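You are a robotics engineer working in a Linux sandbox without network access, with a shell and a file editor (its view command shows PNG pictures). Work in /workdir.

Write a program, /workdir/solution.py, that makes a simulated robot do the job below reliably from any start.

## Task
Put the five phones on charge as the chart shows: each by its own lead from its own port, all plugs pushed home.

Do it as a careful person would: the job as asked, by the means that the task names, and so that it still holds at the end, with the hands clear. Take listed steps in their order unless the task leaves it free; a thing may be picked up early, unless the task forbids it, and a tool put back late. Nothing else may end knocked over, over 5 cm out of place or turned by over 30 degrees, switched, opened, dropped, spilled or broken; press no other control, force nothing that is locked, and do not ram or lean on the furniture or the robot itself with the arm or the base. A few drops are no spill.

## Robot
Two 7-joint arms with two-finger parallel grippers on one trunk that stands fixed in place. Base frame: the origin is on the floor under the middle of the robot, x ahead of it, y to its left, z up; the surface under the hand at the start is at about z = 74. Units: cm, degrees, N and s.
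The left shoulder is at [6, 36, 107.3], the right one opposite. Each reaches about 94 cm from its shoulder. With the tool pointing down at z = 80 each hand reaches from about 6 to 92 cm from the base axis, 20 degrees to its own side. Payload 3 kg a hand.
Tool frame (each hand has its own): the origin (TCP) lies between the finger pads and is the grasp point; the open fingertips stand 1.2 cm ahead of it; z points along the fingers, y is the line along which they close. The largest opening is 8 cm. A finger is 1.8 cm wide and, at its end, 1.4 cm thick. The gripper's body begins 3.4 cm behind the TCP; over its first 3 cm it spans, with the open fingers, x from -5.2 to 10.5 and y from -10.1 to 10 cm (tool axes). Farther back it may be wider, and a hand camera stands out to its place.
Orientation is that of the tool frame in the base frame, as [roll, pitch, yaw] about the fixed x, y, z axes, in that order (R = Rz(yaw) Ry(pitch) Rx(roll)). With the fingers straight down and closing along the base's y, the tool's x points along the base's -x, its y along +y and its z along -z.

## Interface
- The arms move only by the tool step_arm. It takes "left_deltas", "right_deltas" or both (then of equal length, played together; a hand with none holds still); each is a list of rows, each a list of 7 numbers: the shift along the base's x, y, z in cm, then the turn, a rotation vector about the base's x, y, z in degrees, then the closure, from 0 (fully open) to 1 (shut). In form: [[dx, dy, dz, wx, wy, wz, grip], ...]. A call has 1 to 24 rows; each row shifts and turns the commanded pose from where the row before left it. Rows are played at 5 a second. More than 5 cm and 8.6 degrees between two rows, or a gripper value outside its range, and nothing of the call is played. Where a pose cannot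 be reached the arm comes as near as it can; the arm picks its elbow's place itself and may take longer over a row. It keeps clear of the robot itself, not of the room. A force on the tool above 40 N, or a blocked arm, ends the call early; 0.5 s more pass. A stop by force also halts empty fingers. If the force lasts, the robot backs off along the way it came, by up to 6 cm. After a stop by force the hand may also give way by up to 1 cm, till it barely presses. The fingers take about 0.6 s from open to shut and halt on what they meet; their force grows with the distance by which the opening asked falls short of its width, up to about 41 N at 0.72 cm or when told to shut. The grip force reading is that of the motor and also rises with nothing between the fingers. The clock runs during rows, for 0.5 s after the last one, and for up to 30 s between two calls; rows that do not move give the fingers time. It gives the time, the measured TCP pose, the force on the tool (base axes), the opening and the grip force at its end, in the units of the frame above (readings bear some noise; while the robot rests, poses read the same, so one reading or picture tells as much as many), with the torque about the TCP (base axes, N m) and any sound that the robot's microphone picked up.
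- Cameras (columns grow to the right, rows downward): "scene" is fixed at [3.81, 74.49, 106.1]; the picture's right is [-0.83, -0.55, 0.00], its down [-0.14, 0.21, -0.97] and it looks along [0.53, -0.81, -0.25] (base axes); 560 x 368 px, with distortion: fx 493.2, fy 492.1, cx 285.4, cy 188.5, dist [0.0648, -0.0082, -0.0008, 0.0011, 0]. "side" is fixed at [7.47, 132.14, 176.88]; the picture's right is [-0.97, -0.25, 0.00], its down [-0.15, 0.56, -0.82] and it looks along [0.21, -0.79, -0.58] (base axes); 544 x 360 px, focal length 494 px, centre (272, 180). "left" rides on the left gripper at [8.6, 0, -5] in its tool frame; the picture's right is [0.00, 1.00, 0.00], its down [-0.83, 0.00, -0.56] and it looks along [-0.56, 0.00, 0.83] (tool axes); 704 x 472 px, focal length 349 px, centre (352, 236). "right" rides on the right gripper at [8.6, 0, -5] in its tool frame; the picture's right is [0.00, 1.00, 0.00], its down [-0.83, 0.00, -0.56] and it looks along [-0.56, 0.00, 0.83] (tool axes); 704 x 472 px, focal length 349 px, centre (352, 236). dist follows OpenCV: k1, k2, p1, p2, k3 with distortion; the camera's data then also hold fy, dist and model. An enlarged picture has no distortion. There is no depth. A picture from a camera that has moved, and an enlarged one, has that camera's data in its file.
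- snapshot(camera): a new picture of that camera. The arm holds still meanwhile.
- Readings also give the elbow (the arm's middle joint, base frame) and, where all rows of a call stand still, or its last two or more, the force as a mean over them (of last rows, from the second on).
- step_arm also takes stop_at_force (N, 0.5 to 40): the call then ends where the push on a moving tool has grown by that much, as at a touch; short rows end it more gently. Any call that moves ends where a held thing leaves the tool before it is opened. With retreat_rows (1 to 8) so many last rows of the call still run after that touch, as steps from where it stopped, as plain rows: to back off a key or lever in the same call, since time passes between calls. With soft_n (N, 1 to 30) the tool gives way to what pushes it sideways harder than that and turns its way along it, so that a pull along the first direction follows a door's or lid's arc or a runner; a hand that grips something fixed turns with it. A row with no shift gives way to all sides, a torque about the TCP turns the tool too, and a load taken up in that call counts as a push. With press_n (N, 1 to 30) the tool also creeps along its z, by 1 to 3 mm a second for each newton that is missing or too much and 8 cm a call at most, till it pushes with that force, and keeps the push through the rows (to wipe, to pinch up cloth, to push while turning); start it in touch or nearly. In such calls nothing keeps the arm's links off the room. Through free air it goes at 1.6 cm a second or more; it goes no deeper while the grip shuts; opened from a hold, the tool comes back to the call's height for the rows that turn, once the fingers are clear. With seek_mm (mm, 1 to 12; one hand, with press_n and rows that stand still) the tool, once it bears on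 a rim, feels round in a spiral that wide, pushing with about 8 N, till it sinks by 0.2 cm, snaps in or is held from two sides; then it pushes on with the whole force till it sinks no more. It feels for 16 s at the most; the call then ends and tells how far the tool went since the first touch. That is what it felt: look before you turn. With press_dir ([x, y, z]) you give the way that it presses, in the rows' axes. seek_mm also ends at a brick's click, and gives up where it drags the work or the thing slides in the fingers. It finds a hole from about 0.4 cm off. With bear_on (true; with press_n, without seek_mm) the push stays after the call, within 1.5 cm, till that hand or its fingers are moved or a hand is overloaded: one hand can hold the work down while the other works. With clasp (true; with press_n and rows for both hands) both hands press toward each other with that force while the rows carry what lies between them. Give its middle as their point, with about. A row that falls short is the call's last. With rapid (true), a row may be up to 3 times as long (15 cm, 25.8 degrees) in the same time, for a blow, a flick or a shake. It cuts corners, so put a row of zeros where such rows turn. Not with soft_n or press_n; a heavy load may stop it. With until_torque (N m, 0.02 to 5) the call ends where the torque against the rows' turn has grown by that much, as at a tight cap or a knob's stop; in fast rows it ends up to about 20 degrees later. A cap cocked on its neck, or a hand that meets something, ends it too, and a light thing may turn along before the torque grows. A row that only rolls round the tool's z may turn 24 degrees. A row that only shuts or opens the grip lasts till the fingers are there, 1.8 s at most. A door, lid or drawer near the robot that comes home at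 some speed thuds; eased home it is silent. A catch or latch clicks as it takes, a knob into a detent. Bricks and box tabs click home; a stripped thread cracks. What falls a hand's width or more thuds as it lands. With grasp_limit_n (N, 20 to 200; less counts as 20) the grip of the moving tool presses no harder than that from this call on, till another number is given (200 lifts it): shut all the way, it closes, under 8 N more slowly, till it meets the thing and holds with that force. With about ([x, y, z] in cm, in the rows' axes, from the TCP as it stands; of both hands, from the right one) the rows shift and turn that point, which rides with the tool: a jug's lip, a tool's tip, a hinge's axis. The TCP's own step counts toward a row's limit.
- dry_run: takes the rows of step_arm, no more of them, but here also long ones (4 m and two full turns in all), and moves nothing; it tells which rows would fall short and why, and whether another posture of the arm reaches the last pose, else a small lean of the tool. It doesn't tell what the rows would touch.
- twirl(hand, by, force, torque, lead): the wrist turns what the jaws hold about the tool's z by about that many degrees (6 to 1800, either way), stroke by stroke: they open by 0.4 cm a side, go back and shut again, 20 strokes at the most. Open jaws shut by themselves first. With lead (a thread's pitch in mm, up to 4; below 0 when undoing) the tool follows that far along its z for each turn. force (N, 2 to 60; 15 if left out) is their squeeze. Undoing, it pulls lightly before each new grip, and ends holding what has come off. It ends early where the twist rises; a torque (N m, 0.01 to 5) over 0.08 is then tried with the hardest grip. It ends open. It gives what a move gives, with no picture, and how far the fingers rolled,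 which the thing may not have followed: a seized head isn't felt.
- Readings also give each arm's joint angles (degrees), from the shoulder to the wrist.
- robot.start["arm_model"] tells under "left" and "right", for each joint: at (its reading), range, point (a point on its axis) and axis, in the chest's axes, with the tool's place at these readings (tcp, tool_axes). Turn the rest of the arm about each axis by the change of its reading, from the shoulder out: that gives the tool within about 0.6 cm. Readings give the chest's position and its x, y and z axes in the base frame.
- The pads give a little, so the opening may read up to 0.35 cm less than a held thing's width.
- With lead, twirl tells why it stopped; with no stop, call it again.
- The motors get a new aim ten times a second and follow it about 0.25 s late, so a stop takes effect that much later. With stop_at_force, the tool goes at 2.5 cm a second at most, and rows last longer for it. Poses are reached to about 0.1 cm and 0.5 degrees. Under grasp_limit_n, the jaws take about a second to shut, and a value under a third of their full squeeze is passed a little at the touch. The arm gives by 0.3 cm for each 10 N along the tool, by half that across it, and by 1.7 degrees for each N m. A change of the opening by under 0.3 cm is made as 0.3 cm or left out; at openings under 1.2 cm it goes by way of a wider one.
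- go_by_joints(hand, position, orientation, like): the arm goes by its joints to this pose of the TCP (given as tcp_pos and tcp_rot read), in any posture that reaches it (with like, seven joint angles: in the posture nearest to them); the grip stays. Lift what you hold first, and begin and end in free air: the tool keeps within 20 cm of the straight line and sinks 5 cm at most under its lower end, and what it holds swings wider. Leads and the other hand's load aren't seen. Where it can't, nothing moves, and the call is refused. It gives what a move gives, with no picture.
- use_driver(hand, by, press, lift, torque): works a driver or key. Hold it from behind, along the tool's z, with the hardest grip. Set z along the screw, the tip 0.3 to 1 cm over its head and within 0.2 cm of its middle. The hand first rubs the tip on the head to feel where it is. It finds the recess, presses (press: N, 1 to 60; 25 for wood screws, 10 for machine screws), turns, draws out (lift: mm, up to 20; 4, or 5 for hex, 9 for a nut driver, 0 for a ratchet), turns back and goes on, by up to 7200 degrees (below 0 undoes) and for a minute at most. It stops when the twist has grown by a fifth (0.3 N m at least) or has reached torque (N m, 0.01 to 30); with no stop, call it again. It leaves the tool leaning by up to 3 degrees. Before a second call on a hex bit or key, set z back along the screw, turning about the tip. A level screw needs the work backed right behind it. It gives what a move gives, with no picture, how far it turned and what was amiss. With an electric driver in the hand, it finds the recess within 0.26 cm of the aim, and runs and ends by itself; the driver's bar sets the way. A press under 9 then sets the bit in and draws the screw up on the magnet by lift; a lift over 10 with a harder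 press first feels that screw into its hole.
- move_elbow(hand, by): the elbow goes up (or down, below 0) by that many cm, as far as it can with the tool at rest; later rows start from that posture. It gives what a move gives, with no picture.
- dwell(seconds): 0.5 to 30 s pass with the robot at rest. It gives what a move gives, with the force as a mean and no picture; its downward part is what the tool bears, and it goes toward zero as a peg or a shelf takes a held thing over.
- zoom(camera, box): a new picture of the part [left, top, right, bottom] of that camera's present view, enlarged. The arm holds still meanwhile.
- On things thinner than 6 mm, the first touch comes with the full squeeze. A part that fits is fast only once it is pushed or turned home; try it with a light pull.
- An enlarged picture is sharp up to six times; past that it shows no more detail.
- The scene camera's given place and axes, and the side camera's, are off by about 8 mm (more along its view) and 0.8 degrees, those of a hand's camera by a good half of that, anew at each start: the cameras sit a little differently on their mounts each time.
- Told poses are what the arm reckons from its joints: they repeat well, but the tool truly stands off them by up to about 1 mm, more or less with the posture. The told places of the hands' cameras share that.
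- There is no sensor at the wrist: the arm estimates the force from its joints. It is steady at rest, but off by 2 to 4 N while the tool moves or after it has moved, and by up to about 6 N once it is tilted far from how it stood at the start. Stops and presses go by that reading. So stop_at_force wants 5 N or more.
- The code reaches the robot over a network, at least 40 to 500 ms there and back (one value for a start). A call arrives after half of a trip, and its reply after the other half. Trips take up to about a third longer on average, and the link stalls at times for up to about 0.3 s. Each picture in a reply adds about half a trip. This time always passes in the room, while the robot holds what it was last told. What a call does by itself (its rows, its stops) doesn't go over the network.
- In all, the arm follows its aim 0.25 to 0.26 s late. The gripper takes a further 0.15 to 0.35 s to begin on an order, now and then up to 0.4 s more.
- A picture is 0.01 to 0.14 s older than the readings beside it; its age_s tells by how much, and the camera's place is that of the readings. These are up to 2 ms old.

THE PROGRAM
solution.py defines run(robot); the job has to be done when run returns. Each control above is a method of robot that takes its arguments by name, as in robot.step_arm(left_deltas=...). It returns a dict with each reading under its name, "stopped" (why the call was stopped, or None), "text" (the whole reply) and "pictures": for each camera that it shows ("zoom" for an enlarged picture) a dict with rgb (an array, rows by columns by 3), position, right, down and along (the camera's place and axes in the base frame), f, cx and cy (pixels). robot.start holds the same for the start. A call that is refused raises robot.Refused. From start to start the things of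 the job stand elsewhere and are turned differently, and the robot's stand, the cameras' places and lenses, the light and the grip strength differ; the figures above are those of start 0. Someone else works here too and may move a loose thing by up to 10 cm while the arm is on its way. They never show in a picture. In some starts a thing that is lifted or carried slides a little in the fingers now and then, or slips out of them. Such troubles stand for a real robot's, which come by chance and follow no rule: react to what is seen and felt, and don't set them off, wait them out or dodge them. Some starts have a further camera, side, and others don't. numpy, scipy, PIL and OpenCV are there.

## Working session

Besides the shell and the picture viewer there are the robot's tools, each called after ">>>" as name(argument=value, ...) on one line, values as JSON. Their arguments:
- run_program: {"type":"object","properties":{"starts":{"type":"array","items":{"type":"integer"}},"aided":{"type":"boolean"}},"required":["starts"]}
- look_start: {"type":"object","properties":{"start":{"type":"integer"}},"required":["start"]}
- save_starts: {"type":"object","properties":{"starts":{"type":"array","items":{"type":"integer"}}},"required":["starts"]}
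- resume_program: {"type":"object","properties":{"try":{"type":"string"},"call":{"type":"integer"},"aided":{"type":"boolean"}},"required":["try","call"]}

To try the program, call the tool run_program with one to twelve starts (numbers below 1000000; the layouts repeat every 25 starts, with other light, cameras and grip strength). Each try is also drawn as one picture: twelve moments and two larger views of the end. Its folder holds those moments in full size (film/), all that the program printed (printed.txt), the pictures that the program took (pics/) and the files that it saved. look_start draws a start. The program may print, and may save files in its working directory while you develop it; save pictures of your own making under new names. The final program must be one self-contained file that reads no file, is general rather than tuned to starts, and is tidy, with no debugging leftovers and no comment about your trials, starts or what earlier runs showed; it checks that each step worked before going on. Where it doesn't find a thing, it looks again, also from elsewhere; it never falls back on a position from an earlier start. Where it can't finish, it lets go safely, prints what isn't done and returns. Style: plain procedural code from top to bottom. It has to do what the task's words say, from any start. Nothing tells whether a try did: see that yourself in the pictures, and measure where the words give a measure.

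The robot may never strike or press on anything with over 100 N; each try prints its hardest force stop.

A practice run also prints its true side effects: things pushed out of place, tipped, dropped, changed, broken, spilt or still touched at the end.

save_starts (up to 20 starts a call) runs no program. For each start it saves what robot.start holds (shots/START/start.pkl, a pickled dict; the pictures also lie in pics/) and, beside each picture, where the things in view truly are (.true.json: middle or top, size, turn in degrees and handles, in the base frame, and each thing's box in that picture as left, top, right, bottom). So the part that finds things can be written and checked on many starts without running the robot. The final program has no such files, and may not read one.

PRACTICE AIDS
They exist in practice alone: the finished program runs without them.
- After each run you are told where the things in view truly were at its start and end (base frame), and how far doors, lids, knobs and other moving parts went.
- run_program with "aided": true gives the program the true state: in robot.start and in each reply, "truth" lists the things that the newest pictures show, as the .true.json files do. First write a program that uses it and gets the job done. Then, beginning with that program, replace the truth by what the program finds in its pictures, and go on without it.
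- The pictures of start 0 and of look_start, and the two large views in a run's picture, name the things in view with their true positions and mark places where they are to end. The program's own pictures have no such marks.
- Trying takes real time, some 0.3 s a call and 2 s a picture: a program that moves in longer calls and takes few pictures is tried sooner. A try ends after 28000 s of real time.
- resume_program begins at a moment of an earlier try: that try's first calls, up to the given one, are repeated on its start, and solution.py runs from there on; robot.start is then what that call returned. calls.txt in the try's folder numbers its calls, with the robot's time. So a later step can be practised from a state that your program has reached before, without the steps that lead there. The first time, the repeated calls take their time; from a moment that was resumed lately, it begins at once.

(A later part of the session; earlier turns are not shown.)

```bash
cd /workdir && cat src/f_handle.py
```

```text
# ---------------------------------------------------------------- planning a hold

def hand_outline(opening):
    """Points on the fingers and on the underside of the gripper's body and camera, in the tool frame."""
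    fingers = [(x, sign * y, TIP - back) for back, thick in FINGER for x in (-0.95, 0, 0.95) for sign in (-1, 1)
               for y in opening / 2 + np.linspace(0, thick, 3)]
    body = [(x, y, -3.4) for x in np.linspace(-5.2, 3.5, 7) for y in np.linspace(-10.1, 10.1, 13)]
    camera = [(x, y, -3.7) for x in (5, 7, 9, 10.5) for y in (-3, 0, 3)]
    return np.array(fingers + body + camera)


def clearance(job, pose, opening):
    """Least distance of the hand from the fixtures and the seated plugs as it comes to pose along its fingers."""
    boxes = np.array(list(fixture_boxes(job)) + [seated_box(job, end, 3.0) for end in job.seated])
    turn = hand_turn(*pose[3:])
    points = np.concatenate([turn.apply(hand_outline(opening) - [0, 0, back]) for back in range(6)]) + pose[:3]
    boxes = boxes[(boxes[:, 0] < points.max(0) + 1).all(1) & (boxes[:, 1] > points.min(0) - 1).all(1)]
    outside = np.maximum(np.maximum(boxes[:, None, 0] - points, points - boxes[:, None, 1]), 0)
    return np.linalg.norm(outside, axis=2).min(initial=1.0)


def within_reach(job, hand, pose, spare=0.0):
    """Whether a hand can work at pose with its fingers down, and keep off the room's walls."""
    offset = from_shoulder(hand, pose)
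    return (NEAREST + spare < np.linalg.norm(offset) < FARTHEST - spare and abs(pose[1] - job.middle) < 50
            and -160 < SIDE[hand] * (pose[3] - bearing(offset)) < 140)


def covered(view, leads, points):
    """Which of the given points one of the leads covers."""
    return np.any([read_map(view, view.shares[lead], points) > 0.55 for lead in leads], axis=0)


def foreign(view, lead, points):
    """Share of the given points that leads other than this one cover; with no lead, that any lead covers."""
    return np.mean(covered(view, set(LEAD_TONES) - {lead}, points))


def touches_plugs(plugs, pose, opening):
    """Whether fingers that come down at pose and shut would meet one of the plugs."""
    for plug in plugs:
        offset = laid_out(plug.place, plug.yaw, np.linspace(-1.8, 2.0, 9), [-plug.width / 2, plug.width / 2]) - pose[:3]
        along, across = np.abs(offset @ heading(pose[3])), np.abs(offset @ heading(pose[3] + 90))
        if ((along < 1.05) & (across < opening / 2 + 1.55)).any():
            return True
    return False


def plug_hold(job, view, plug, hand):
    """Hand pose and opening with which to take a plug by its sides, or None if something is in the way."""
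    if foreign(view, plug.lead, laid_out(plug.place, plug.yaw, np.linspace(-1.1, 1.1, 23), [-0.15, 0, 0.15])) > 0.08:
        return None
    others = [other for other in view.plugs if np.linalg.norm(other.place - plug.place) > 0.8]
    for yaw in (plug.yaw, wrap(plug.yaw + 180)):
        for spare, roll in ((1.0, 0), (0.6, 0), (0.6, 5), (0.6, -5)):
            pose, opening = pose_at(plug.place - GRIP_BACK * heading(plug.yaw), yaw, 0, roll), plug.width + spare
            pose[2] = TABLE + TIP + 0.1 + (opening / 2 + FINGER[0][1]) * np.sin(np.radians(abs(roll)))
            if (within_reach(job, hand, pose) and clearance(job, pose, opening) > 0.2
                    and not touches_plugs(others, pose, opening)):
                return SimpleNamespace(pose=pose, opening=opening, forward=yaw == plug.yaw)
    return None


def cable_spots(view, lead):
    """Points along the bare, fairly straight stretches of a lead, each with the cable's heading there."""
    own = view.points[view.shares[lead] > 0.5]
    spots, free = [], np.ones(len(own), bool)
    for plug in view.plugs:
        free &= np.linalg.norm(own - plug.place, axis=1) > 3.0
    while free.any():
        distance = np.linalg.norm(own - own[free.argmax()], axis=1)
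        free &= distance > 0.7
        near = own[distance < 1.3]
        if len(near) * view.step ** 2 > 0.4:
            spread, axes = np.linalg.eigh(np.cov(near[:, :2].T))
            if spread[0] < 0.2 ** 2 and spread[1] > 0.55 ** 2:
                spots.append((near.mean(0), bearing(axes[:, 1])))
    return spots


def by_own_socket(job, lead, place):
    """Whether place lies where a lead comes down from one of its sockets, so that a pull there would reach it."""
    offsets = [place - job.sockets[end] for end in job.seated if end[0] == lead]
    return any(x > -12 and abs(y) < 5 for x, y, _ in offsets)


def off_charger(job, points):
    """How far points lie to the left of the charger's middle."""
    return np.asarray(points)[..., 1] - job.ports[:, 1].mean()


def hook_way(job, place, near):
    """Points through which a cable is hooked from place: out toward the robot, along itself to its plug at near, and
    so far out there that the gripper's body will clear the charger."""
    along = np.sign(near[1] - place[1]) * max(abs(near[1] - place[1]) - 4.5, 0)
    last = min(place[0] - 5, job.front - (14 if abs(off_charger(job, near)) < 14.5 else 9))
    return place + np.array([[0, 0, 0], [-4.5, 0, 0], [-4.5, 0.8 * along, 0], [last - place[0], along, 0]])


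def bare_table(view, place, yaw, sign):
    """How far to one side of a cable a fingertip finds the first bare table, or None."""
    across = np.arange(0.0, 4.5, 0.1)
    taken = covered(view, LEAD_TONES, laid_out(place, yaw, np.linspace(-1.05, 1.05, 11), sign * across)).sum(0)
    return next((across[k] for k in range(7, 28) if taken[k - 2:k + 16].sum() < 3), None)


def cable_options(job, view, lead, place, yaw, near):
    """The ways to get at a cable at one place, as (cost, way, pose, opening): pinched, or hooked from behind."""
    options, taut = [], [name for name, kind in job.seated if name != lead and kind == "oval"]
    left, right = (bare_table(view, place, yaw, sign) for sign in (1, -1))
    if left and right:
        between = laid_out(place, yaw, np.linspace(-1.05, 1.05, 11), np.arange(-right, left, 0.1))
        cost = 2 * (left + right - PINCH_OPENING) + 14 * (foreign(view, lead, between) > 0.02)
        cost += 25 * covered(view, taut, between).any()
        middle = raised(pose_at(place + (left - right) / 2 * heading(yaw + 90)), TABLE + TIP)
        options = [(cost + abs(turn) / 60, "pinch", pose_at(middle[:3], turn), left + right)
                   for turn in (yaw, wrap(yaw + 180))]
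    if place[0] > job.front - 10.5 and abs(heading(yaw)[1]) > 0.7:
        way = hook_way(job, place, near)
        swept = np.linspace(way[:-1], way[1:], 60)
        caught = covered(view, {name for name, _ in job.seated} - {lead}, swept).any()
        for beyond in (1.3, 0.9, 0.65, 0.5, 0.35):
            heel = np.array([place[0] + beyond, place[1], TABLE])
            crowd = 100 * foreign(view, None, laid_out(heel, 0, np.linspace(-0.3, 0.9, 9), np.linspace(-1.5, 1.5, 21)))
            for pitch in HOOK_PITCHES:
                pose = pose_at(heel - hand_turn(0, pitch).apply([0.9, 0, TIP]), 0, pitch)
                options.append((crowd + 15 * caught - 2 * beyond + pitch - 17, "hook", pose, 0.0))
    return options


def cable_hold(job, view, lead, near, hands=HANDS):
    """The best way for one of the hands to get at a lead's cable close to the point near; or None. Where there is no
    room to spare, one at which the fingers may brush a phone will do, as they come down by feel."""
    options, tethered = [], any(end[0] == lead for end in job.seated)
    for place, yaw in cable_spots(view, lead):
        distance = np.linalg.norm(place - near)
        if not (tethered and (distance > 20 or by_own_socket(job, lead, place))):
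            tried = sum(ramp(np.linalg.norm(place - spot), 4.5, 1.0) for spot in job.missed)
            detour = distance + tethered * max(distance - 9, 0) + 4 * tried + job.chance.uniform(0, 1)
            options += [(detour + cost, place, *rest)
                        for cost, *rest in cable_options(job, view, lead, place, yaw, near)]
    options.sort(key=lambda option: option[0])
    for give in (0.0, 0.15, 0.3):
        for _, place, way, pose, opening in options:
            able = [hand for hand in hands_for(pose) if hand in hands and within_reach(job, hand, pose)]
            if (able and clearance(job, pose - [give, 0, 0, 0, 0, 0], opening) > 0.15
                    and not touches_plugs(view.plugs, pose, opening)):
                return SimpleNamespace(hand=able[0], place=place, way=way, pose=pose, opening=opening)
    return None


def hands_for(*poses):
    """The hands, the one on whose side the poses lie first."""
    return HANDS if sum(pose[1] for pose in poses) > 0 else HANDS[::-1]


def rank(job, end):
    """Order of work, which keeps seated leads off loose plugs and from being wound round one another."""
    phone = off_charger(job, job.sockets[end[0], "oval"])
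    if end[1] == "oval":
        return (2 if phone > 0 else 3) + abs(phone) / 200
    return (1 if phone > 0 else 0) - np.sign(phone) * off_charger(job, job.sockets[end]) / 100


def too_close(job, plug):
    """Whether a plug lies so close to the phones or the charger that a hand will hardly get at it."""
    pose = raised(pose_at(plug.place - GRIP_BACK * heading(plug.yaw), plug.yaw), TABLE + TIP + 0.1)
    return clearance(job, pose, plug.width + 0.6) < 0.4


def cover_risk(job, end, points):
    """How likely a plug at points is to be in the way of the cable that will run from this end's phone."""
    socket = off_charger(job, job.sockets[end])
    aside = off_charger(job, points) * np.sign(socket)
    wake = (points[..., 0] > job.front - 13) & (aside > abs(socket) - 8) & (aside < abs(socket) + 4.5)
    return np.where(wake, 1.0, 0.3 * ((aside > -5) & (aside < abs(socket) + 1)))


def place_cost(job, end, near, points):
    """What speaks against places for a plug that lies at near, apart from the leads that are there now."""
    ahead, aside = points[..., 0] - job.front, off_charger(job, points)
    cost = 9.0 * ((ahead > -9) | ((ahead > -12) & (np.abs(aside) < 22)) | (points[..., 0] < job.edge + 5))
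    if end[1] == "flat" and (end[0], "oval") in job.seated:
        return cost + 0.2 * np.linalg.norm(points - near, axis=-1)
    side = np.sign(off_charger(job, near if end[1] == "flat" else job.sockets[end]))
    cost += 0.5 * np.clip(13 - side * aside, 0, 12)
    earlier = [other for other in job.sockets if other != end and other[1] == end[1] == "oval"
               and (other in job.seated or rank(job, other) < rank(job, end))]
    if earlier:
        cost += 3 * np.max([cover_risk(job, other, points) for other in earlier], axis=0)
    if (end[0], "flat") in job.seated:
        hub = np.array([job.front - 15, job.ports[:, 1].mean(), TABLE])
        length = max(np.linalg.norm(place - hub) for place in (near, job.sockets[end])) + 2
        return cost + 9 * (np.linalg.norm(points - hub, axis=-1) > length)
    return cost + 0.25 * np.maximum(side * (aside - off_charger(job, near)), 0)


def clear_place(job, view, end, near, hand, lead_by=np.zeros(3)):
    """A free patch of table for a plug, close to near; hand gets there, or lead_by away from there, and it can be
    taken from there to its socket."""
    taken = np.max([share for name, share in view.shares.items() if name != end[0]], axis=0) > 0.55
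    points = view.points[::5, ::5]
    room = distance_transform_edt(~taken)[::5, ::5] * view.step
    distance = np.linalg.norm(points[..., :2] - near[:2], axis=2)
    crossed = distance * read_map(view, taken, np.linspace(near[:3], points, 50)[8:]).mean(0)
    cost = 0.1 * distance + 0.5 * crossed - np.interp(room, (0, 3, 6), (0, 3, 3.7)) + place_cost(job, end, near, points)
    cost += job.chance.uniform(0, 0.4, room.shape)
    for plug in view.plugs:
        cost += 2 * (plug.lead != end[0]) * ramp(np.linalg.norm(points - plug.place, axis=2), 9, 4)
    takers = [one for one in HANDS if within_reach(job, one, pose_at(job.sockets[end]))]
    places = points.reshape(-1, 3)[np.argsort(cost.ravel())]
    return next((place for place in places if within_reach(job, hand, pose_at(place + lead_by))
                 and any(within_reach(job, one, pose_at(place), 3.0) for one in takers)), places[0])


# ---------------------------------------------------------------- handling

def approach(job, hand, pose, opening):
    """Parks the other hand and brings this one from above to pose; True if it got there."""
    park(job, HANDS[hand == "left"])
    job.closure[hand] = 1.0 - opening / FULL_OPENING
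    return swing(job, hand, raised(pose, TABLE + 17)) and move(job, hand, pose, pace=3.0)


def close_look(job, hand, pose, opening, height):
    """A fine map of the table about pose, at that height, from a hand that then stands above it; or None."""
    look = raised(pose_at(pose[:3] + 4.0 * heading(pose[3]), pose[3]), TABLE + 8.6)
    look[0] = min(look[0], job.front + 2)
    if not approach(job, hand, kept_in_reach(hand, look), opening):
        return None
    close = top_view(job, [picture(job, hand)], pose[:2] - 8, pose[:2] + 8, 0.05, height)
    close.plugs = find_plugs(close)
    return close


def lower(job, hand, pose):
    """Brings the fingers down along their length to pose, or to what they touch before; gives the height left."""
    inward = np.r_[hand_turn(*pose[3:]).apply([0, 0, 1]), 0, 0, 0]
    if not move(job, hand, pose - 5.5 * inward):
        return np.inf
    if clearance(job, pose, FULL_OPENING * (1 - job.closure[hand])) > 0.8:
        move(job, hand, pose - 2.0 * inward, pace=2.0)
    move(job, hand, pose - 0.9 * inward, pace=0.5, stop_at_force=9)
    move(job, hand, pose, pace=0.2, stop_at_force=6)
    return hand_pose(job, hand)[2] - pose[2]


def withdraw(job, hand):
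    """Takes the hand up along its fingers, clear of everything on the table."""
    for pace in (3.0, 1.0, 1.0):
        pose = hand_pose(job, hand)
        inward = np.r_[hand_turn(*pose[3:]).apply([0, 0, 1]), 0, 0, 0]
        clear = pose - max(TABLE + 8 - pose[2], 0) * inward
        move(job, hand, clear, pose_at([clear[0], clear[1], TABLE + 16], clear[3]), pace=pace)
        if hand_pose(job, hand)[2] > TABLE + 11:
            return
        shift(job, hand, [-0.5, 0, 0], 0.25, stop_at_force=10)


def let_go(job, hand, back=0.0):
    """Opens the fingers a little and takes the hand away, at first by so many cm toward the robot."""
    set_opening(job, hand, max(job.reading[hand + "_gripper_width"] + 0.6, 1.4))
    if back:
        shift(job, hand, [-back, 0, 0], 0.5)
    withdraw(job, hand)


def held_kind(job, hand, slack):
    """Which kind of plug the fingers hold squarely by its sides, if any."""
    width = job.reading[hand + "_gripper_width"]
    return next((kind for kind, size in PLUGS.items() if abs(width - size["held"]) < slack), None)


def holds_plug(job, hand):
    return job.reading[hand + "_gripper_width"] > 0.55


def grip_plug(job, hand, hold):
    """Shuts the fingers on a plug, higher up if a cable or the table spoils the hold."""
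    for _ in range(2):
        if set_opening(job, hand, 0.0) < 1.0 or held_kind(job, hand, 0.035):
            return
        set_opening(job, hand, hold.opening)
        move(job, hand, raised(hold.pose, TABLE + TIP + CABLE + 0.04))
    set_opening(job, hand, 0.0)


def carry(job, hand, goal):
    """Carries what the hand holds over the other leads to above goal; True if it still holds it."""
    width, start = job.reading[hand + "_gripper_width"], raised(hand_pose(job, hand), CARRY_Z)
    goal = raised(goal, CARRY_Z)
    way = [start] + [np.r_[min(pose[0], job.front - 6), pose[1:4], 0, 0] for pose in (start, goal)] + [goal]
    return move(job, hand, *way, pace=2.5) and abs(job.reading[hand + "_gripper_width"] - width) < 0.2


def lay_down(job, hand, place, yaw):
    """Puts the held plug on the table."""
    goal = pose_at([place[0], place[1], TABLE + TIP + 0.1], yaw)
    if carry(job, hand, goal) and move(job, hand, raised(goal, goal[2] + 2.5), pace=2.0):
        move(job, hand, goal, pace=0.3, stop_at_force=7)
    let_go(job, hand)


def draw_pinched(job, view, end, near, hand, start):
    """Slides a pinched cable a little along itself, then lifts it over to free table."""
    lead_by = (start[:3] - near) * [1, 1, 0]
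    length = np.linalg.norm(lead_by)
    away = 4.0 * lead_by / length
    place = clear_place(job, view, end, near + away, hand, lead_by)
    trailing = 0.5 * max(length - 4, 0) * heading(bearing(place - near))
    drawn = raised(start + np.r_[min(away[0], 0), away[1], 0, 0, 0, 0], start[2] + 0.7)
    goal = raised(pose_at(place + lead_by + trailing, start[3]), start[2] + 0.7)
    for pose in (drawn, goal):
        pose[0] = np.clip(pose[0], job.edge + 3, max(job.front - 6, start[0]))
    way = [drawn, raised(0.7 * drawn + 0.3 * goal, start[2] + 2.5), raised(goal, start[2] + 2.5), goal]
    way = [pose for pose in kept_in_reach(hand, way) if clearance(job, pose, PINCH_OPENING) > 0.15]
    for socket in (job.sockets[other] for other in job.seated if other[0] == end[0]):
        slack = max(np.linalg.norm(start[:3] - socket) + 1, 42 - 1.3 * length)
        way = [pose for pose in way if np.linalg.norm(pose[:3] - socket) < slack]
    move(job, hand, raised(start, drawn[2]), *way, pace=0.5, stop_at_force=9)


def drag_cable(job, view, end, near):
    """Draws a lead, by its cable, toward free table, so that the plug at near can be taken."""
    rough = cable_hold(job, view, end[0], near)
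    if rough is None:
        return None
    hand = rough.hand
    close = close_look(job, hand, rough.pose, rough.opening, CABLE / 2)
    if close is None:
        return withdraw(job, hand)
    close.plugs += view.plugs
    hold = cable_hold(job, close, end[0], near, [hand])
    job.missed.append((hold or rough).place)
    if hold is None:
        return withdraw(job, hand)
    job.closure[hand] = 1.0 - hold.opening / FULL_OPENING
    if lower(job, hand, hold.pose - [0, 0, 0.15, 0, 0, 0]) < (0.8 if hold.way == "hook" else 0.45):
        start = raised(hold.pose, hand_pose(job, hand)[2] + 0.06)
        if hold.way == "hook":
            way = [start + np.r_[point - hold.place, 0, 0, 0] for point in hook_way(job, hold.place, near)]
            move(job, hand, *kept_in_reach(hand, way), pace=0.5, stop_at_force=15)
        elif move(job, hand, start) and set_opening(job, hand, LIGHT_PINCH) < 1.0:
            draw_pinched(job, view, end, near, hand, start)
    if hold.way == "pinch":
        set_opening(job, hand, hold.opening)
    return withdraw(job, hand)


def push_phone_back(job, name, drawn_out):
    """Slides a phone that its lead has drawn out back into its rack, with a finger on each side of its socket."""
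    home = pose_at(job.phones[name] + [-0.9, 0, -0.7])
    behind = home - [drawn_out + 1.2, 0, 0, 0, 0, 0]
    hand = max(hands_for(home), key=lambda hand: within_reach(job, hand, home))
    job.pushed_back += 1
    if approach(job, hand, raised(behind, TABLE + 9), 2.6) and move(job, hand, behind, pace=0.5, stop_at_force=8):
        move(job, hand, home + [0.8, 0, 0, 0, 0, 0], pace=0.2, stop_at_force=15)
        shift(job, hand, [-0.8, 0, 0], 0.5)
    withdraw(job, hand)


def roll_flat(job, hand, end, hold):
    """Rolls a plug that stands on edge over under one fingertip, the way it leans, till the fingers drop round its
    sides; then grips it."""
    width, middle = PLUGS[end[1]]["width"], raised(hold.pose * [1, 1, 1, 1, 0, 0], TABLE + TIP)
    side = np.r_[heading(middle[3] + 90), 0, 0, 0]
    if min(clearance(job, middle + sign * 1.6 * side, width) for sign in (-1, 1)) < 0.15:
        return
    set_opening(job, hand, width + 0.6)
    pic = picture(job, hand, HELD_BOX)
    side *= np.sign(fit_held_plug(pic, pic, end[1], rolls=(-60, -40, 40, 60))[5]) * (1 if job.tries[end] % 3 else -1)
    over = raised(middle, middle[2] + width + 0.7)
    move(job, hand, over, over - (width / 2 + 0.55) * side)
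    set_opening(job, hand, width - 0.05)
    shift(job, hand, -1.4 * UP, 0.15, stop_at_force=5)
    for _ in range(4):
        if hand_pose(job, hand)[2] > middle[2] + 0.3:
            shift(job, hand, 0.7 * side[:3], 0.1, press_n=10)
    shift(job, hand, 0.12 * UP, 0.5)
    set_opening(job, hand, 0.0)


def square_up(job, hand, kind, roll):
    """Levels a plug that its cable has twisted: holds it lightly and rolls it against the table."""
    pose = hand_pose(job, hand)
    set_opening(job, hand, PLUGS[kind]["width"] + 0.6)
    move(job, hand, raised(pose, TABLE + TIP + 0.36))
    set_opening(job, hand, PLUGS[kind]["width"] - 0.18)
    aside = 0.35 * np.sign(roll) * heading(pose[3] + 90)
    move(job, hand, raised(pose + np.r_[aside, 0, 0, 0], TABLE + TIP - 0.25), pace=0.1, stop_at_force=18)
    shift(job, hand, 0.25 * UP, 0.5)
    set_opening(job, hand, 0.0)


def measure_hold(job, hand, most_roll=12):
    """Pose in the fingers of a plug gripped on the table, and the camera's error in it; None if it lies askew."""
    kind = held_kind(job, hand, 0.08)
    if kind is None:
        return None
    pic = picture(job, hand, HELD_BOX)
    held = fit_held_plug(pic, pic, kind)
    if abs(held[5]) > most_roll and clearance(job, pic["pose"], PLUGS[kind]["width"] + 0.6) > 0.3:
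        square_up(job, hand, kind, held[5])
        pic = picture(job, hand, HELD_BOX)
        held = fit_held_plug(pic, pic, kind)
    pose = pic["pose"]
    drop = TABLE + PLUGS[kind]["height"] / 2 - pose[2] - held[2]
    if abs(held[4]) < 2.1 and abs(drop) < 0.3:
        job.drops[hand].append(drop)
        error = drop * SIGHT_LINE
    else:
        error = np.median(job.drops[hand] or [0.0]) * SIGHT_LINE
    level = abs(held[4]) < 14 and abs(held[5]) < 22 and abs(held[1]) < 0.17 and abs(drop) < 0.7
    return (held + error, error) if level else None


def pick_up(job, hand, end, hold):
    """Grips a plug so that it can be plugged in; gives what measure_hold makes of the hold."""
    grip_plug(job, hand, hold)
    measured = measure_hold(job, hand)
    if measured is not None and not 0.0 < measured[0][0] < 0.7:
        better = hold.pose + np.r_[(measured[0][0] - 0.3) * heading(hold.pose[3]), 0, 0, 0]
        if clearance(job, better, hold.opening) > 0.15:
            set_opening(job, hand, hold.opening)
            hold.pose = better
            move(job, hand, raised(better, hand_pose(job, hand)[2]), pace=0.5)
            grip_plug(job, hand, hold)
            measured = measure_hold(job, hand)
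    if measured is None and holds_plug(job, hand):
        roll_flat(job, hand, end, hold)
        measured = measure_hold(job, hand, 22)
    return measured


def push(job, hand, depth, force):
    """Pushes the held plug straight ahead until it meets that force; True if it snapped home."""
    shift(job, hand, [depth, 0, 0], 0.1, stop_at_force=force)
    return "snap" in str(job.reading.get("heard"))


def aim(job, hand, end, ready, known, error):
    """Looks at the held plug and its socket; gives the hand's pose with the plug's nose at the hole, or None."""
    pics = [picture(job, hand, HELD_BOX) for pose in (ready + [-0.6, 0, 0.5, 0, 0, 0], ready)
            if move(job, hand, pose, pace=1.5)]
    if len(pics) < 2:
        return None
    first, pic = pics
    held = fit_held_plug(first, pic, end[1], (known - error)[:3]) + error
    slid = held - known
    if abs(slid[:3] @ [0.55, 0, 0.83]) < 0.05 and np.linalg.norm(slid[:3]) < 0.25 and abs(slid[4]) < 1.6:
        held[[0, 2, 4]] = known[[0, 2, 4]]
    if not (-0.3 < held[0] < 1.0 and -1.55 < held[2] < 0 and abs(held[4]) < 20 and abs(held[5]) < 27):
        return None
    point, clarity = sight_socket(pic, job.sockets[end] + 0.2 * UP, end[1], 0.35)
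    hole = np.array(job.sockets[end])
    if clarity > 2.0:
        hole[1] = point[1]
    middle = hole - (BODY / 2 + PLUGS[end[1]]["nose"]) * heading(0)
    for share in (0.8, 0.6, 0.4):
        level = (0, -held[4], -share * held[5] * (abs(held[5]) > 7))
        touch = pose_at(middle - turned(*level).apply(held[:3]), *level)
        if clearance(job, touch, PLUGS[end[1]]["held"]) > 0:
            break
    return touch + hand_pose(job, hand) - pic["pose"]


def plug_in(job, hand, end, held, error):
    """Takes the held plug to its socket and pushes it home; True if it snapped in. Each miss shifts the next aim."""
    nose = PLUGS[end[1]]["nose"]
    ready = pose_at(job.sockets[end] - [held[0] + BODY / 2 + nose + 1.3, 0, held[2]])
    if not carry(job, hand, ready - [0.8, 0, 0, 0, 0, 0]):
        return False
    for probe in PROBES if job.tries[end] % 3 else PROBES[1:]:
        touch = aim(job, hand, end, ready, held, error)
        if touch is None or not held_kind(job, hand, 0.1):
            return False
        if not move(job, hand, touch + [-0.45, *probe, 0, 0, 0], pace=1.0):
            return False
        if push(job, hand, 2.3, 20) or (hand_pose(job, hand)[0] - touch[0] > 0.17 and push(job, hand, 1.5, 30)):
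            job.snapped.add(end)
            job.seated.add(end)
            return True
        beyond = hand_pose(job, hand)[0] - touch[0]
        shift(job, hand, [-0.6 - beyond, 0, 0], 0.5)
        if beyond > 0.45:
            return False
    job.tries[end] += 2
    return False


def take_turn(job, view, end, plug, hand, seat):
    """Looks closely at a plug and picks it up; plugs it in if seat, else lays it where it is easy to take."""
    lead, hold = end[0], plug_hold(job, view, plug, hand)
    close = close_look(job, hand, hold.pose, hold.opening, 0.6)
    seen = [one for one in (close.plugs if close else [])
            if one.lead == lead and np.linalg.norm(one.place - plug.place) < 2]
    hold = plug_hold(job, close, seen[0], hand) if seen else None
    if hold is not None:
        job.closure[hand] = 1.0 - hold.opening / FULL_OPENING
    if hold is None or lower(job, hand, hold.pose) > 0.45:
        job.hemmed_in = end if seen or job.tries[end] % 2 == 0 else None
        return withdraw(job, hand)
    if seat and hold.forward and within_reach(job, hand, pose_at(job.sockets[end])):
        measured = pick_up(job, hand, end, hold)
        end = (lead, held_kind(job, hand, 0.08) if measured else end[1])
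        if measured and end not in job.seated and plug_in(job, hand, end, *measured):
            return let_go(job, hand, 0.4)
    else:
        grip_plug(job, hand, hold)
    if not holds_plug(job, hand):
        return let_go(job, hand)
    place = clear_place(job, view, end, hold.pose[:3], hand)
    outward = np.clip(bearing(place - [job.edge, job.middle, 0]), -80, 80)
    return lay_down(job, hand, place, outward if hold.forward else np.sign(hold.pose[3] or 1) * 100)
```

```bash
cd /workdir && cat src/g_run.py; cat dev.py; cat build.py; cat ed.py
```

```text
# ---------------------------------------------------------------- checking the seats

def seat_gap(pic, socket, kind):
    """How far a plug's body stands off its socket's face, in a picture taken along that face. The face is found by
    the edges beside the plug: its own, and in a phone that of the screen, a border's width behind it."""
    step, half = 0.01, PLUGS[kind]["width"] / 2
    along, across = np.arange(-4.4, 1.0, step), np.arange(-half - 1.3, half + 1.3, step)
    top = np.nan_to_num(sample(pic["rgb"], project(pic, laid_out(socket + 0.4 * UP, 0, along, across))))
    top = cv2.GaussianBlur(np.log(top + 12), (0, 0), 1.5)
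    body, beside = top[:, np.abs(across) < half + 0.4], top[:, np.abs(across) > half + 0.5].mean(1)
    edges = np.linalg.norm(np.gradient(beside, axis=0), axis=1)
    edges += 2 * np.interp(along + PLUGS[kind]["border"], along, edges)
    face = np.argmax(edges * (np.abs(along + 0.2) < 0.65))
    inside = face - int(0.8 * BODY / step)
    plug = np.median(top[inside:inside + 60, np.abs(across) < 0.4], axis=(0, 1))
    alike = np.linalg.norm(body - plug, axis=2) < np.linalg.norm(body - np.median(beside[:inside], axis=0), axis=2)
    runs = np.cumprod(alike[inside::-1], axis=0).sum(0) * step
    shoulder = np.percentile(runs[runs > 0.2], 42) if (runs > 0.2).any() else np.inf
    return float((face - inside) * step + shoulder - BODY)


def look_at_seats(job):
    """Notes for each seated plug how far it stands out."""
    for end in sorted(job.seated, key=lambda end: job.sockets[end][1]):
        socket = job.sockets[end]
        hand = hands_for(socket)[0]
        pose = pose_at(socket + [0, -3.6 * SIDE[hand], 14.4], -90 * SIDE[hand])
        seen = approach(job, hand, pose, FULL_OPENING)
        job.gaps[end] = seat_gap(picture(job, hand, SEAT_BOX), socket, end[1]) if seen else np.inf


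def press_home(job, end):
    """Takes a plug that a tug on its lead has eased out by its sides, and pushes it in again."""
    pose = pose_at(job.sockets[end] + [-BODY / 2 - GRIP_BACK - 0.1, 0, 0.75])
    hand = hands_for(pose)[0]
    job.pressed[end] += 1
    if (approach(job, hand, raised(pose, TABLE + 9), PLUGS[end[1]]["width"] + 0.6)
            and move(job, hand, pose, pace=0.5, stop_at_force=8)):
        set_opening(job, hand, 0.0)
        if held_kind(job, hand, 0.1):
            push(job, hand, 1.5, 20)
        set_opening(job, hand, PLUGS[end[1]]["width"] + 0.6)
        shift(job, hand, [-0.4, 0, 0], 0.5)
    withdraw(job, hand)


# ---------------------------------------------------------------- the job

def loose_plugs(job, view):
    """The plug on the table that each end which isn't seated yet most likely is."""
    matched = {}
    for lead in LEAD_TONES:
        kinds = [kind for kind in PLUGS if (lead, kind) not in job.seated]
        plugs = [plug for plug in view.plugs if plug.lead == lead][:len(kinds)]
        if plugs:
            side = np.sign(off_charger(job, job.sockets[lead, "oval"]))
            misfit = [[(plug.width - PLUGS[kind]["width"]) ** 2 * (plug.width > 1.05)
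                       + 0.04 * ((kind == "oval") != (side * off_charger(job, plug.place) > 0)) for kind in kinds]
                      for plug in plugs]
            for i, j in zip(*linear_sum_assignment(misfit)):
                matched[lead, kinds[j]] = plugs[i]
    return matched


def stray_point(job, view, lead, plugs):
    """Where a plug that doesn't show will be: where its lead leaves the open table, or else where that is thickest."""
    share = view.shares[lead].astype(np.float32)
    own = cv2.blur(share, (3, 3)) > 0.55
    for end in ((lead, kind) for kind in PLUGS):
        if end in job.seated or end in plugs:
            own &= np.linalg.norm(view.points - (plugs[end].place if end in plugs else job.sockets[end]), axis=2) > 9
    if not own.any():
        return None
    points, thick = view.points[own], cv2.GaussianBlur(share, (0, 0), 0.5 / view.step)[own]
    out = np.max([points[:, 0] - job.front, job.edge - points[:, 0], np.abs(points[:, 1] - job.middle) - 54], axis=0)
    return points[np.argmax(out if out.max() > -3 and thick.max() < 0.5 else thick)]


def able_hands(job, view, end, plugs):
    """The hands that can take an end's plug as it lies, the best first."""
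    if end not in plugs or end == job.hemmed_in:
        return []
    socket = pose_at(job.sockets[end])
    holds = {hand: plug_hold(job, view, plugs[end], hand) for hand in hands_for(plugs[end].place, socket)}
    return sorted((hand for hand in holds if holds[hand]),
                  key=lambda hand: (not holds[hand].forward, not within_reach(job, hand, socket)))


def tucked_in(job, view, end, plugs):
    """Whether an end's plug lies against or under the phones or the charger."""
    if end in plugs:
        return too_close(job, plugs[end])
    near = stray_point(job, view, end[0], plugs)
    return near is not None and near[0] > job.front - 3


def choose_end(job, view, plugs):
    """The end to work on, and whether it may go in yet. Plugs are first drawn out from the phones and the charger,
    and no cable is laid where another plug still lies."""
    waiting = [end for end in job.sockets if end not in job.seated and job.tries[end] < TRIES]
    waiting.sort(key=lambda end: rank(job, end) + 0.4 * max(job.tries[end] - 6, 0))
    first, fresh = waiting[0], [end for end in waiting if job.tries[end] < 5]
    for end in fresh:
        if tucked_in(job, view, end, plugs) and not able_hands(job, view, end, plugs):
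            return end, False
    if first[1] == "flat":
        return first, True
    rivals = [end for end in waiting if int(rank(job, end)) == int(rank(job, first))]
    risks = {end: {other: cover_risk(job, end, plugs[other].place)
                   for other in rivals if other != end and other in plugs} for end in rivals}
    free = [end for end in rivals if 1.0 not in risks[end].values()]
    if free:
        return min(free, key=lambda end: sum(risks[end].values()) + 0.7 * (not able_hands(job, view, end, plugs))), True
    return next(((end, False) for end in fresh if risks[first].get(end) == 1.0), (first, True))


def next_step(job, view):
    """Works on the end whose turn it is: plugs it in, or brings it to where it can be taken."""
    plugs = loose_plugs(job, view)
    end, seat = choose_end(job, view, plugs)
    if end in plugs and not able_hands(job, view, end, plugs):
        for other, plug in plugs.items():
            if (np.linalg.norm(plug.place - plugs[end].place) < 4.5 and job.tries[other] < 8
                    and able_hands(job, view, other, plugs)):
                end, seat = other, False
                break
    hands = able_hands(job, view, end, plugs)
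    job.tries[end] += 1
    job.hemmed_in = None
    if hands:
        take_turn(job, view, end, plugs[end], hands[0], seat)
        return
    near = plugs[end].place if end in plugs else stray_point(job, view, end[0], plugs)
    if near is not None:
        drag_cable(job, view, end, near)


def new_job(robot):
    """What is known about the robot and the bench; a lead's end is named (colour, "flat" or "oval")."""
    job = SimpleNamespace(robot=robot, reading=robot.start, chance=np.random.default_rng(0), lens={}, table={},
                          closure={}, mount={}, phones={}, resting={}, ports=None, chart=None, sockets={},
                          seated=set(), snapped=set(), tries=Counter(), hemmed_in=None, missed=[], pushed_back=0,
                          gaps={}, pressed=Counter(), drops={hand: [] for hand in HANDS})
    for hand in HANDS:
        pic = robot.start["pictures"][hand]
        job.lens[hand] = dict(f=pic["f"], cx=pic["cx"], cy=pic["cy"])
        job.closure[hand], job.mount[hand], job.table[hand] = 0.0, np.zeros(4), None
    return job


def work(job):
    """Looks at the table and takes one step, again and again, till every plug is home or has been given up."""
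    while True:
        view = overview(job)
        if view.drawn_out and job.pushed_back < TRIES:
            push_phone_back(job, *view.drawn_out.popitem())
        elif any(end not in job.seated and job.tries[end] < TRIES for end in job.sockets):
            try:
                next_step(job, view)
            except job.robot.Refused:
                for hand in HANDS:
                    let_go(job, hand)
        else:
            look_at_seats(job)
            proud = [end for end in sorted(job.seated) if job.gaps[end] > SNUG and job.pressed[end] < PRESSES]
            if not proud:
                return
            for end in proud:
                press_home(job, end)


def run(robot):
    job = new_job(robot)
    missing = survey(job)
    if missing:
        print(f"Not done: no phone is on charge, because I could not find {missing}.")
        return
    work(job)
    for hand in HANDS:
        park(job, hand)
    for lead, kind in job.sockets:
        if (lead, kind) not in job.seated or job.gaps[lead, kind] > PROUD:
            print(f"Not done: the {kind} plug of the {lead} lead is not home in its socket.")


# ================= development hooks
import traceback, pickle, time, functools
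np.set_printoptions(precision=2,suppress=True,linewidth=200)
DEV=SimpleNamespace(n=0,job=None,calls=0,log=open('log.txt','w'),save=True)
def say(*a):
    print(f"[{DEV.calls} {DEV.job.reading['t']:.0f}]",*a,file=DEV.log,flush=True)
def keep(fname, obj):
    if DEV.save: pickle.dump(obj, open(fname+'.pkl','wb'))
class Spy:
    def __init__(s, robot): s.r=robot; s.truth={}; s.last={}; s.Refused=robot.Refused; s.start=robot.start; s.e=0
    def __getattr__(s, n):
        f=getattr(s.r,n)
        def g(**k):
            try: r=f(**k)
            except s.Refused as e: say('      REFUSED',n,str(e)[:150]); DEV.calls+=1; raise
            DEV.calls+=1
            if n in('snapshot','zoom'):
                s.last={t['name']:t for t in r.get('truth') or []}; s.truth.update(s.last)
            if r.get('heard') and r['heard']!='snap': say('      HEARD',r['heard'])
            if r.get('stopped') and 'as was asked' not in r['stopped']: say('      STOPPED',r['stopped'][:90],[f.name for f in traceback.extract_stack() if f.name not in('g','play','move')][-2:],r['left_force'],r['right_force'])
            elif r.get('stopped') and any(f.name in('draw_pinched','drag_cable') for f in traceback.extract_stack()[-4:]): say('      touch',r['stopped'][:40])
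            if n=='move_elbow': say('      RAISED',k['hand'],DEV.job.reading[k['hand']+'_elbow'],r[k['hand']+'_elbow'])
            if n=='step_arm':
                if 'short' in r['text']: say('      SHORT',[l for l in r['text'].split('\n') if 'short' in l][0][:200])
                for h in HANDS:
                    e=r[h+'_elbow']
                    if e[2]<108 or (e[1]<-50 and abs(e[1]-s.e)>2): say('      ELBOW',h,e,r[h+'_tcp_pos']); s.e=e[1]
            return r
        return g
def state(job): return {k:v for k,v in vars(job).items() if k not in('robot','reading')}
def rel(p):
    p=np.array(p,float); p[:3]-=[DEV.job.front,DEV.job.middle,TABLE]; return p
def hook(name, before=None, after=None):
    f=globals()[name]
    def g(*a,**k):
        if before: before(*a,**k)
        r=f(*a,**k)
        if after: after(r,*a,**k)
        return r
    globals()[name]=g
def _pic(r,job,hand,box=None):
    keep(f'p{DEV.calls:03d}_{hand}',dict(r,truth=job.robot.last,hand=hand_pose(job,hand)))
hook('picture',after=_pic)
def _over(r,job):
    keep(f's{DEV.calls:03d}',state(job))
    say('overview seated',len(job.seated),' '.join(f"{p.lead[0]}({rel(p.place)[0]:.0f},{rel(p.place)[1]:.0f},{p.yaw:.0f},{p.width:.1f})" for p in r.plugs),'|',' '.join(f"{n[0]}{n.split()[1][0].upper()}{t['foot_top_z'][1]-t['foot_top_z'][0]:.1f}" for n,t in job.robot.truth.items() if 'plug' in n and t['foot_top_z'][1]-t['foot_top_z'][0]>1.12))
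hook('overview',after=_over)
def _surv(r,job):
    say('survey',r,job.mount,job.chart); say('  front',getattr(job,'front',0),getattr(job,'middle',0),getattr(job,'edge',0))
    if not r: say('  ',{k:(round(v[0],2),round(v[1],2)) for k,v in job.phones.items()}.__repr__().replace('np.float64',''),job.ports[[0,4],:2].ravel())
hook('survey',after=_surv)
hook('take_turn',before=lambda job,view,end,plug,hand,seat: say('TURN',end,hand,'try',job.tries[end],seat))
hook('drag_cable',before=lambda job,view,end,near: say('DRAG',*end,rel(near)))
hook('cable_hold',after=lambda r,*a: say('   hold' if len(a)>4 or r is None else '   rough',r and (r.hand,r.way,rel(r.pose)[[0,1,3]],round(float(np.linalg.norm(r.place-a[3])),1))))
hook('lower',after=lambda r,job,hand,pose: say('   lower',rel(pose),'left %.2f'%r))
hook('set_opening',after=lambda r,job,hand,o: o<0.5 and say('   width',r))
hook('lay_down',before=lambda job,hand,place,yaw: say('   LAY',rel(place),round(yaw)))
hook('clear_place',after=lambda r,*a: say('   place',rel(r)))
hook('push_phone_back',before=lambda job,name,d: say('PUSHBACK',name,round(d,1)))
def _gap(r,pic,socket,kind):
    t=[(n,t['centre'][0],t['yaw'],t['tilt']) for n,t in DEV.job.robot.last.items() if kind in n and abs(t['centre'][1]-socket[1])<1]
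    say('GAP %.3f'%r,t); keep(f'g{DEV.calls:03d}',(pic,socket,kind,t))
hook('seat_gap',after=_gap)
hook('press_home',before=lambda job,end: (say('PRESS',end),setattr(DEV,'touch',pose_at(job.sockets[end]+[-1.5,0,0.75]))))
hook('square_up',before=lambda *a: say('   SQUARE'))
hook('roll_flat',after=lambda r,job,hand,*a: say('   FLATTEN True',job.reading[hand+'_gripper_width']))
class Capped(Exception): pass
def _cap(job,view):
    if sum(job.tries.values())>=DEV.cap: raise Capped()
hook('next_step',before=_cap); DEV.cap=32
def _true(pose):
    return [(turned(*pose[3:]).inv().apply(np.array(t['centre'])-pose[:3])+[0.1*('oval' in n),0,0],t['tilt']-90) for n,t in DEV.job.robot.last.items() if 'plug' in n and np.linalg.norm(np.array(t['centre'])-pose[:3])<2]
hook('fit_held_plug',after=lambda r,a,b,kind,*x,**k: say('   fit',r[[0,1,2,4,5]],str(_true(b['pose'])).replace('array','')))
hook('measure_hold',after=lambda r,job,hand,*a: say('   held',r and (r[0][[0,1,2,4]],round(float(r[1][2]),2)),job.reading[hand+'_gripper_force']))
def _ss(r,pic,place,kind,search):
    if search==0.35: say('   socket',(r[0]-place)[1:],'%.1f'%r[1])
hook('sight_socket',after=_ss)
def _aim(r,job,hand,end,ready,known,scale):
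    DEV.touch=r
    if r is None: say('   AIM none')
    else: say('   aim',(r-ready)[[0,1,2,4]]-[1.3,0,0,0])
hook('aim',after=_aim)
hook('push',after=lambda r,job,hand,depth,force: say('   push',force,r,(hand_pose(job,hand)-DEV.touch)[:3],job.reading[hand+'_gripper_width']))
_new_job=new_job
def new_job(robot):
    DEV.job=_new_job(Spy(robot)); return DEV.job
_run=run
def run(robot):
    t0=time.time()
    try: _go(robot)
    except Capped: print('capped')
    job=DEV.job
    print('seated',len(job.seated),'turns',sum(job.tries.values()),'t',job.reading['t'],'real',round(time.time()-t0),'pressed',dict(job.pressed),'gaps',np.array(list(job.gaps.values())))
def _go(robot):
    if RESUME is None: _run(robot)
    else:
        job=DEV.job=SimpleNamespace(robot=Spy(robot),reading=robot.start,**pickle.loads(RESUME[1])); DEV.calls=RESUME[0]
        job.missed=getattr(job,'missed',[]); job.pushed_back=0; job.hemmed_in=None; job.resting=getattr(job,'resting',{})
        job.reading=robot.dwell(seconds=0.5); DEV.calls+=1
        DEV.cap+=sum(job.tries.values())
        work(job)
import sys,glob,ast,builtins
src=''.join(open(f).read() for f in sorted(glob.glob('/workdir/src/*.py')))
mode=sys.argv[1] if len(sys.argv)>1 else 'dev'
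if mode!='final':
    src+=open('/workdir/dev.py').read()
    if mode=='resume':
        D,n=sys.argv[2],int(sys.argv[3]); src+=f"RESUME=({n},{open(f'{D}/s{n:03d}.pkl','rb').read()!r})\n"
    else: src+='RESUME=None\n'
    if sys.argv[-1].startswith('exp'): src+=open(sys.argv[-1]).read()
open('/workdir/solution.py','w').write(src)
import symtable
g={}; exec(compile(src.replace("open('log.txt','w')","None"),'s','exec'),g)
def walk(t):
    for s in t.get_symbols():
        if s.is_global() and s.is_referenced() and s.get_name() not in g and not hasattr(builtins,s.get_name()): print('undefined',s.get_name(),'in',t.get_name())
    for c in t.get_children(): walk(c)
walk(symtable.symtable(src,'s','exec')); print(len(src.split('\n')),'lines')
import re
def sub(path, old, new, count=1):
    s=open(path).read()
    assert s.count(old)>=1, (path, old[:60])
    open(path,'w').write(s.replace(old,new,count))
def subfn(path, name, new):
    s=open(path).read()
    m=re.search(r'^def '+name+r'\(.*?(?=^\n\n|\Z)', s, re.S|re.M)
    assert m, name
    open(path,'w').write(s[:m.start()]+new.strip('\n')+'\n'+s[m.end():])
```

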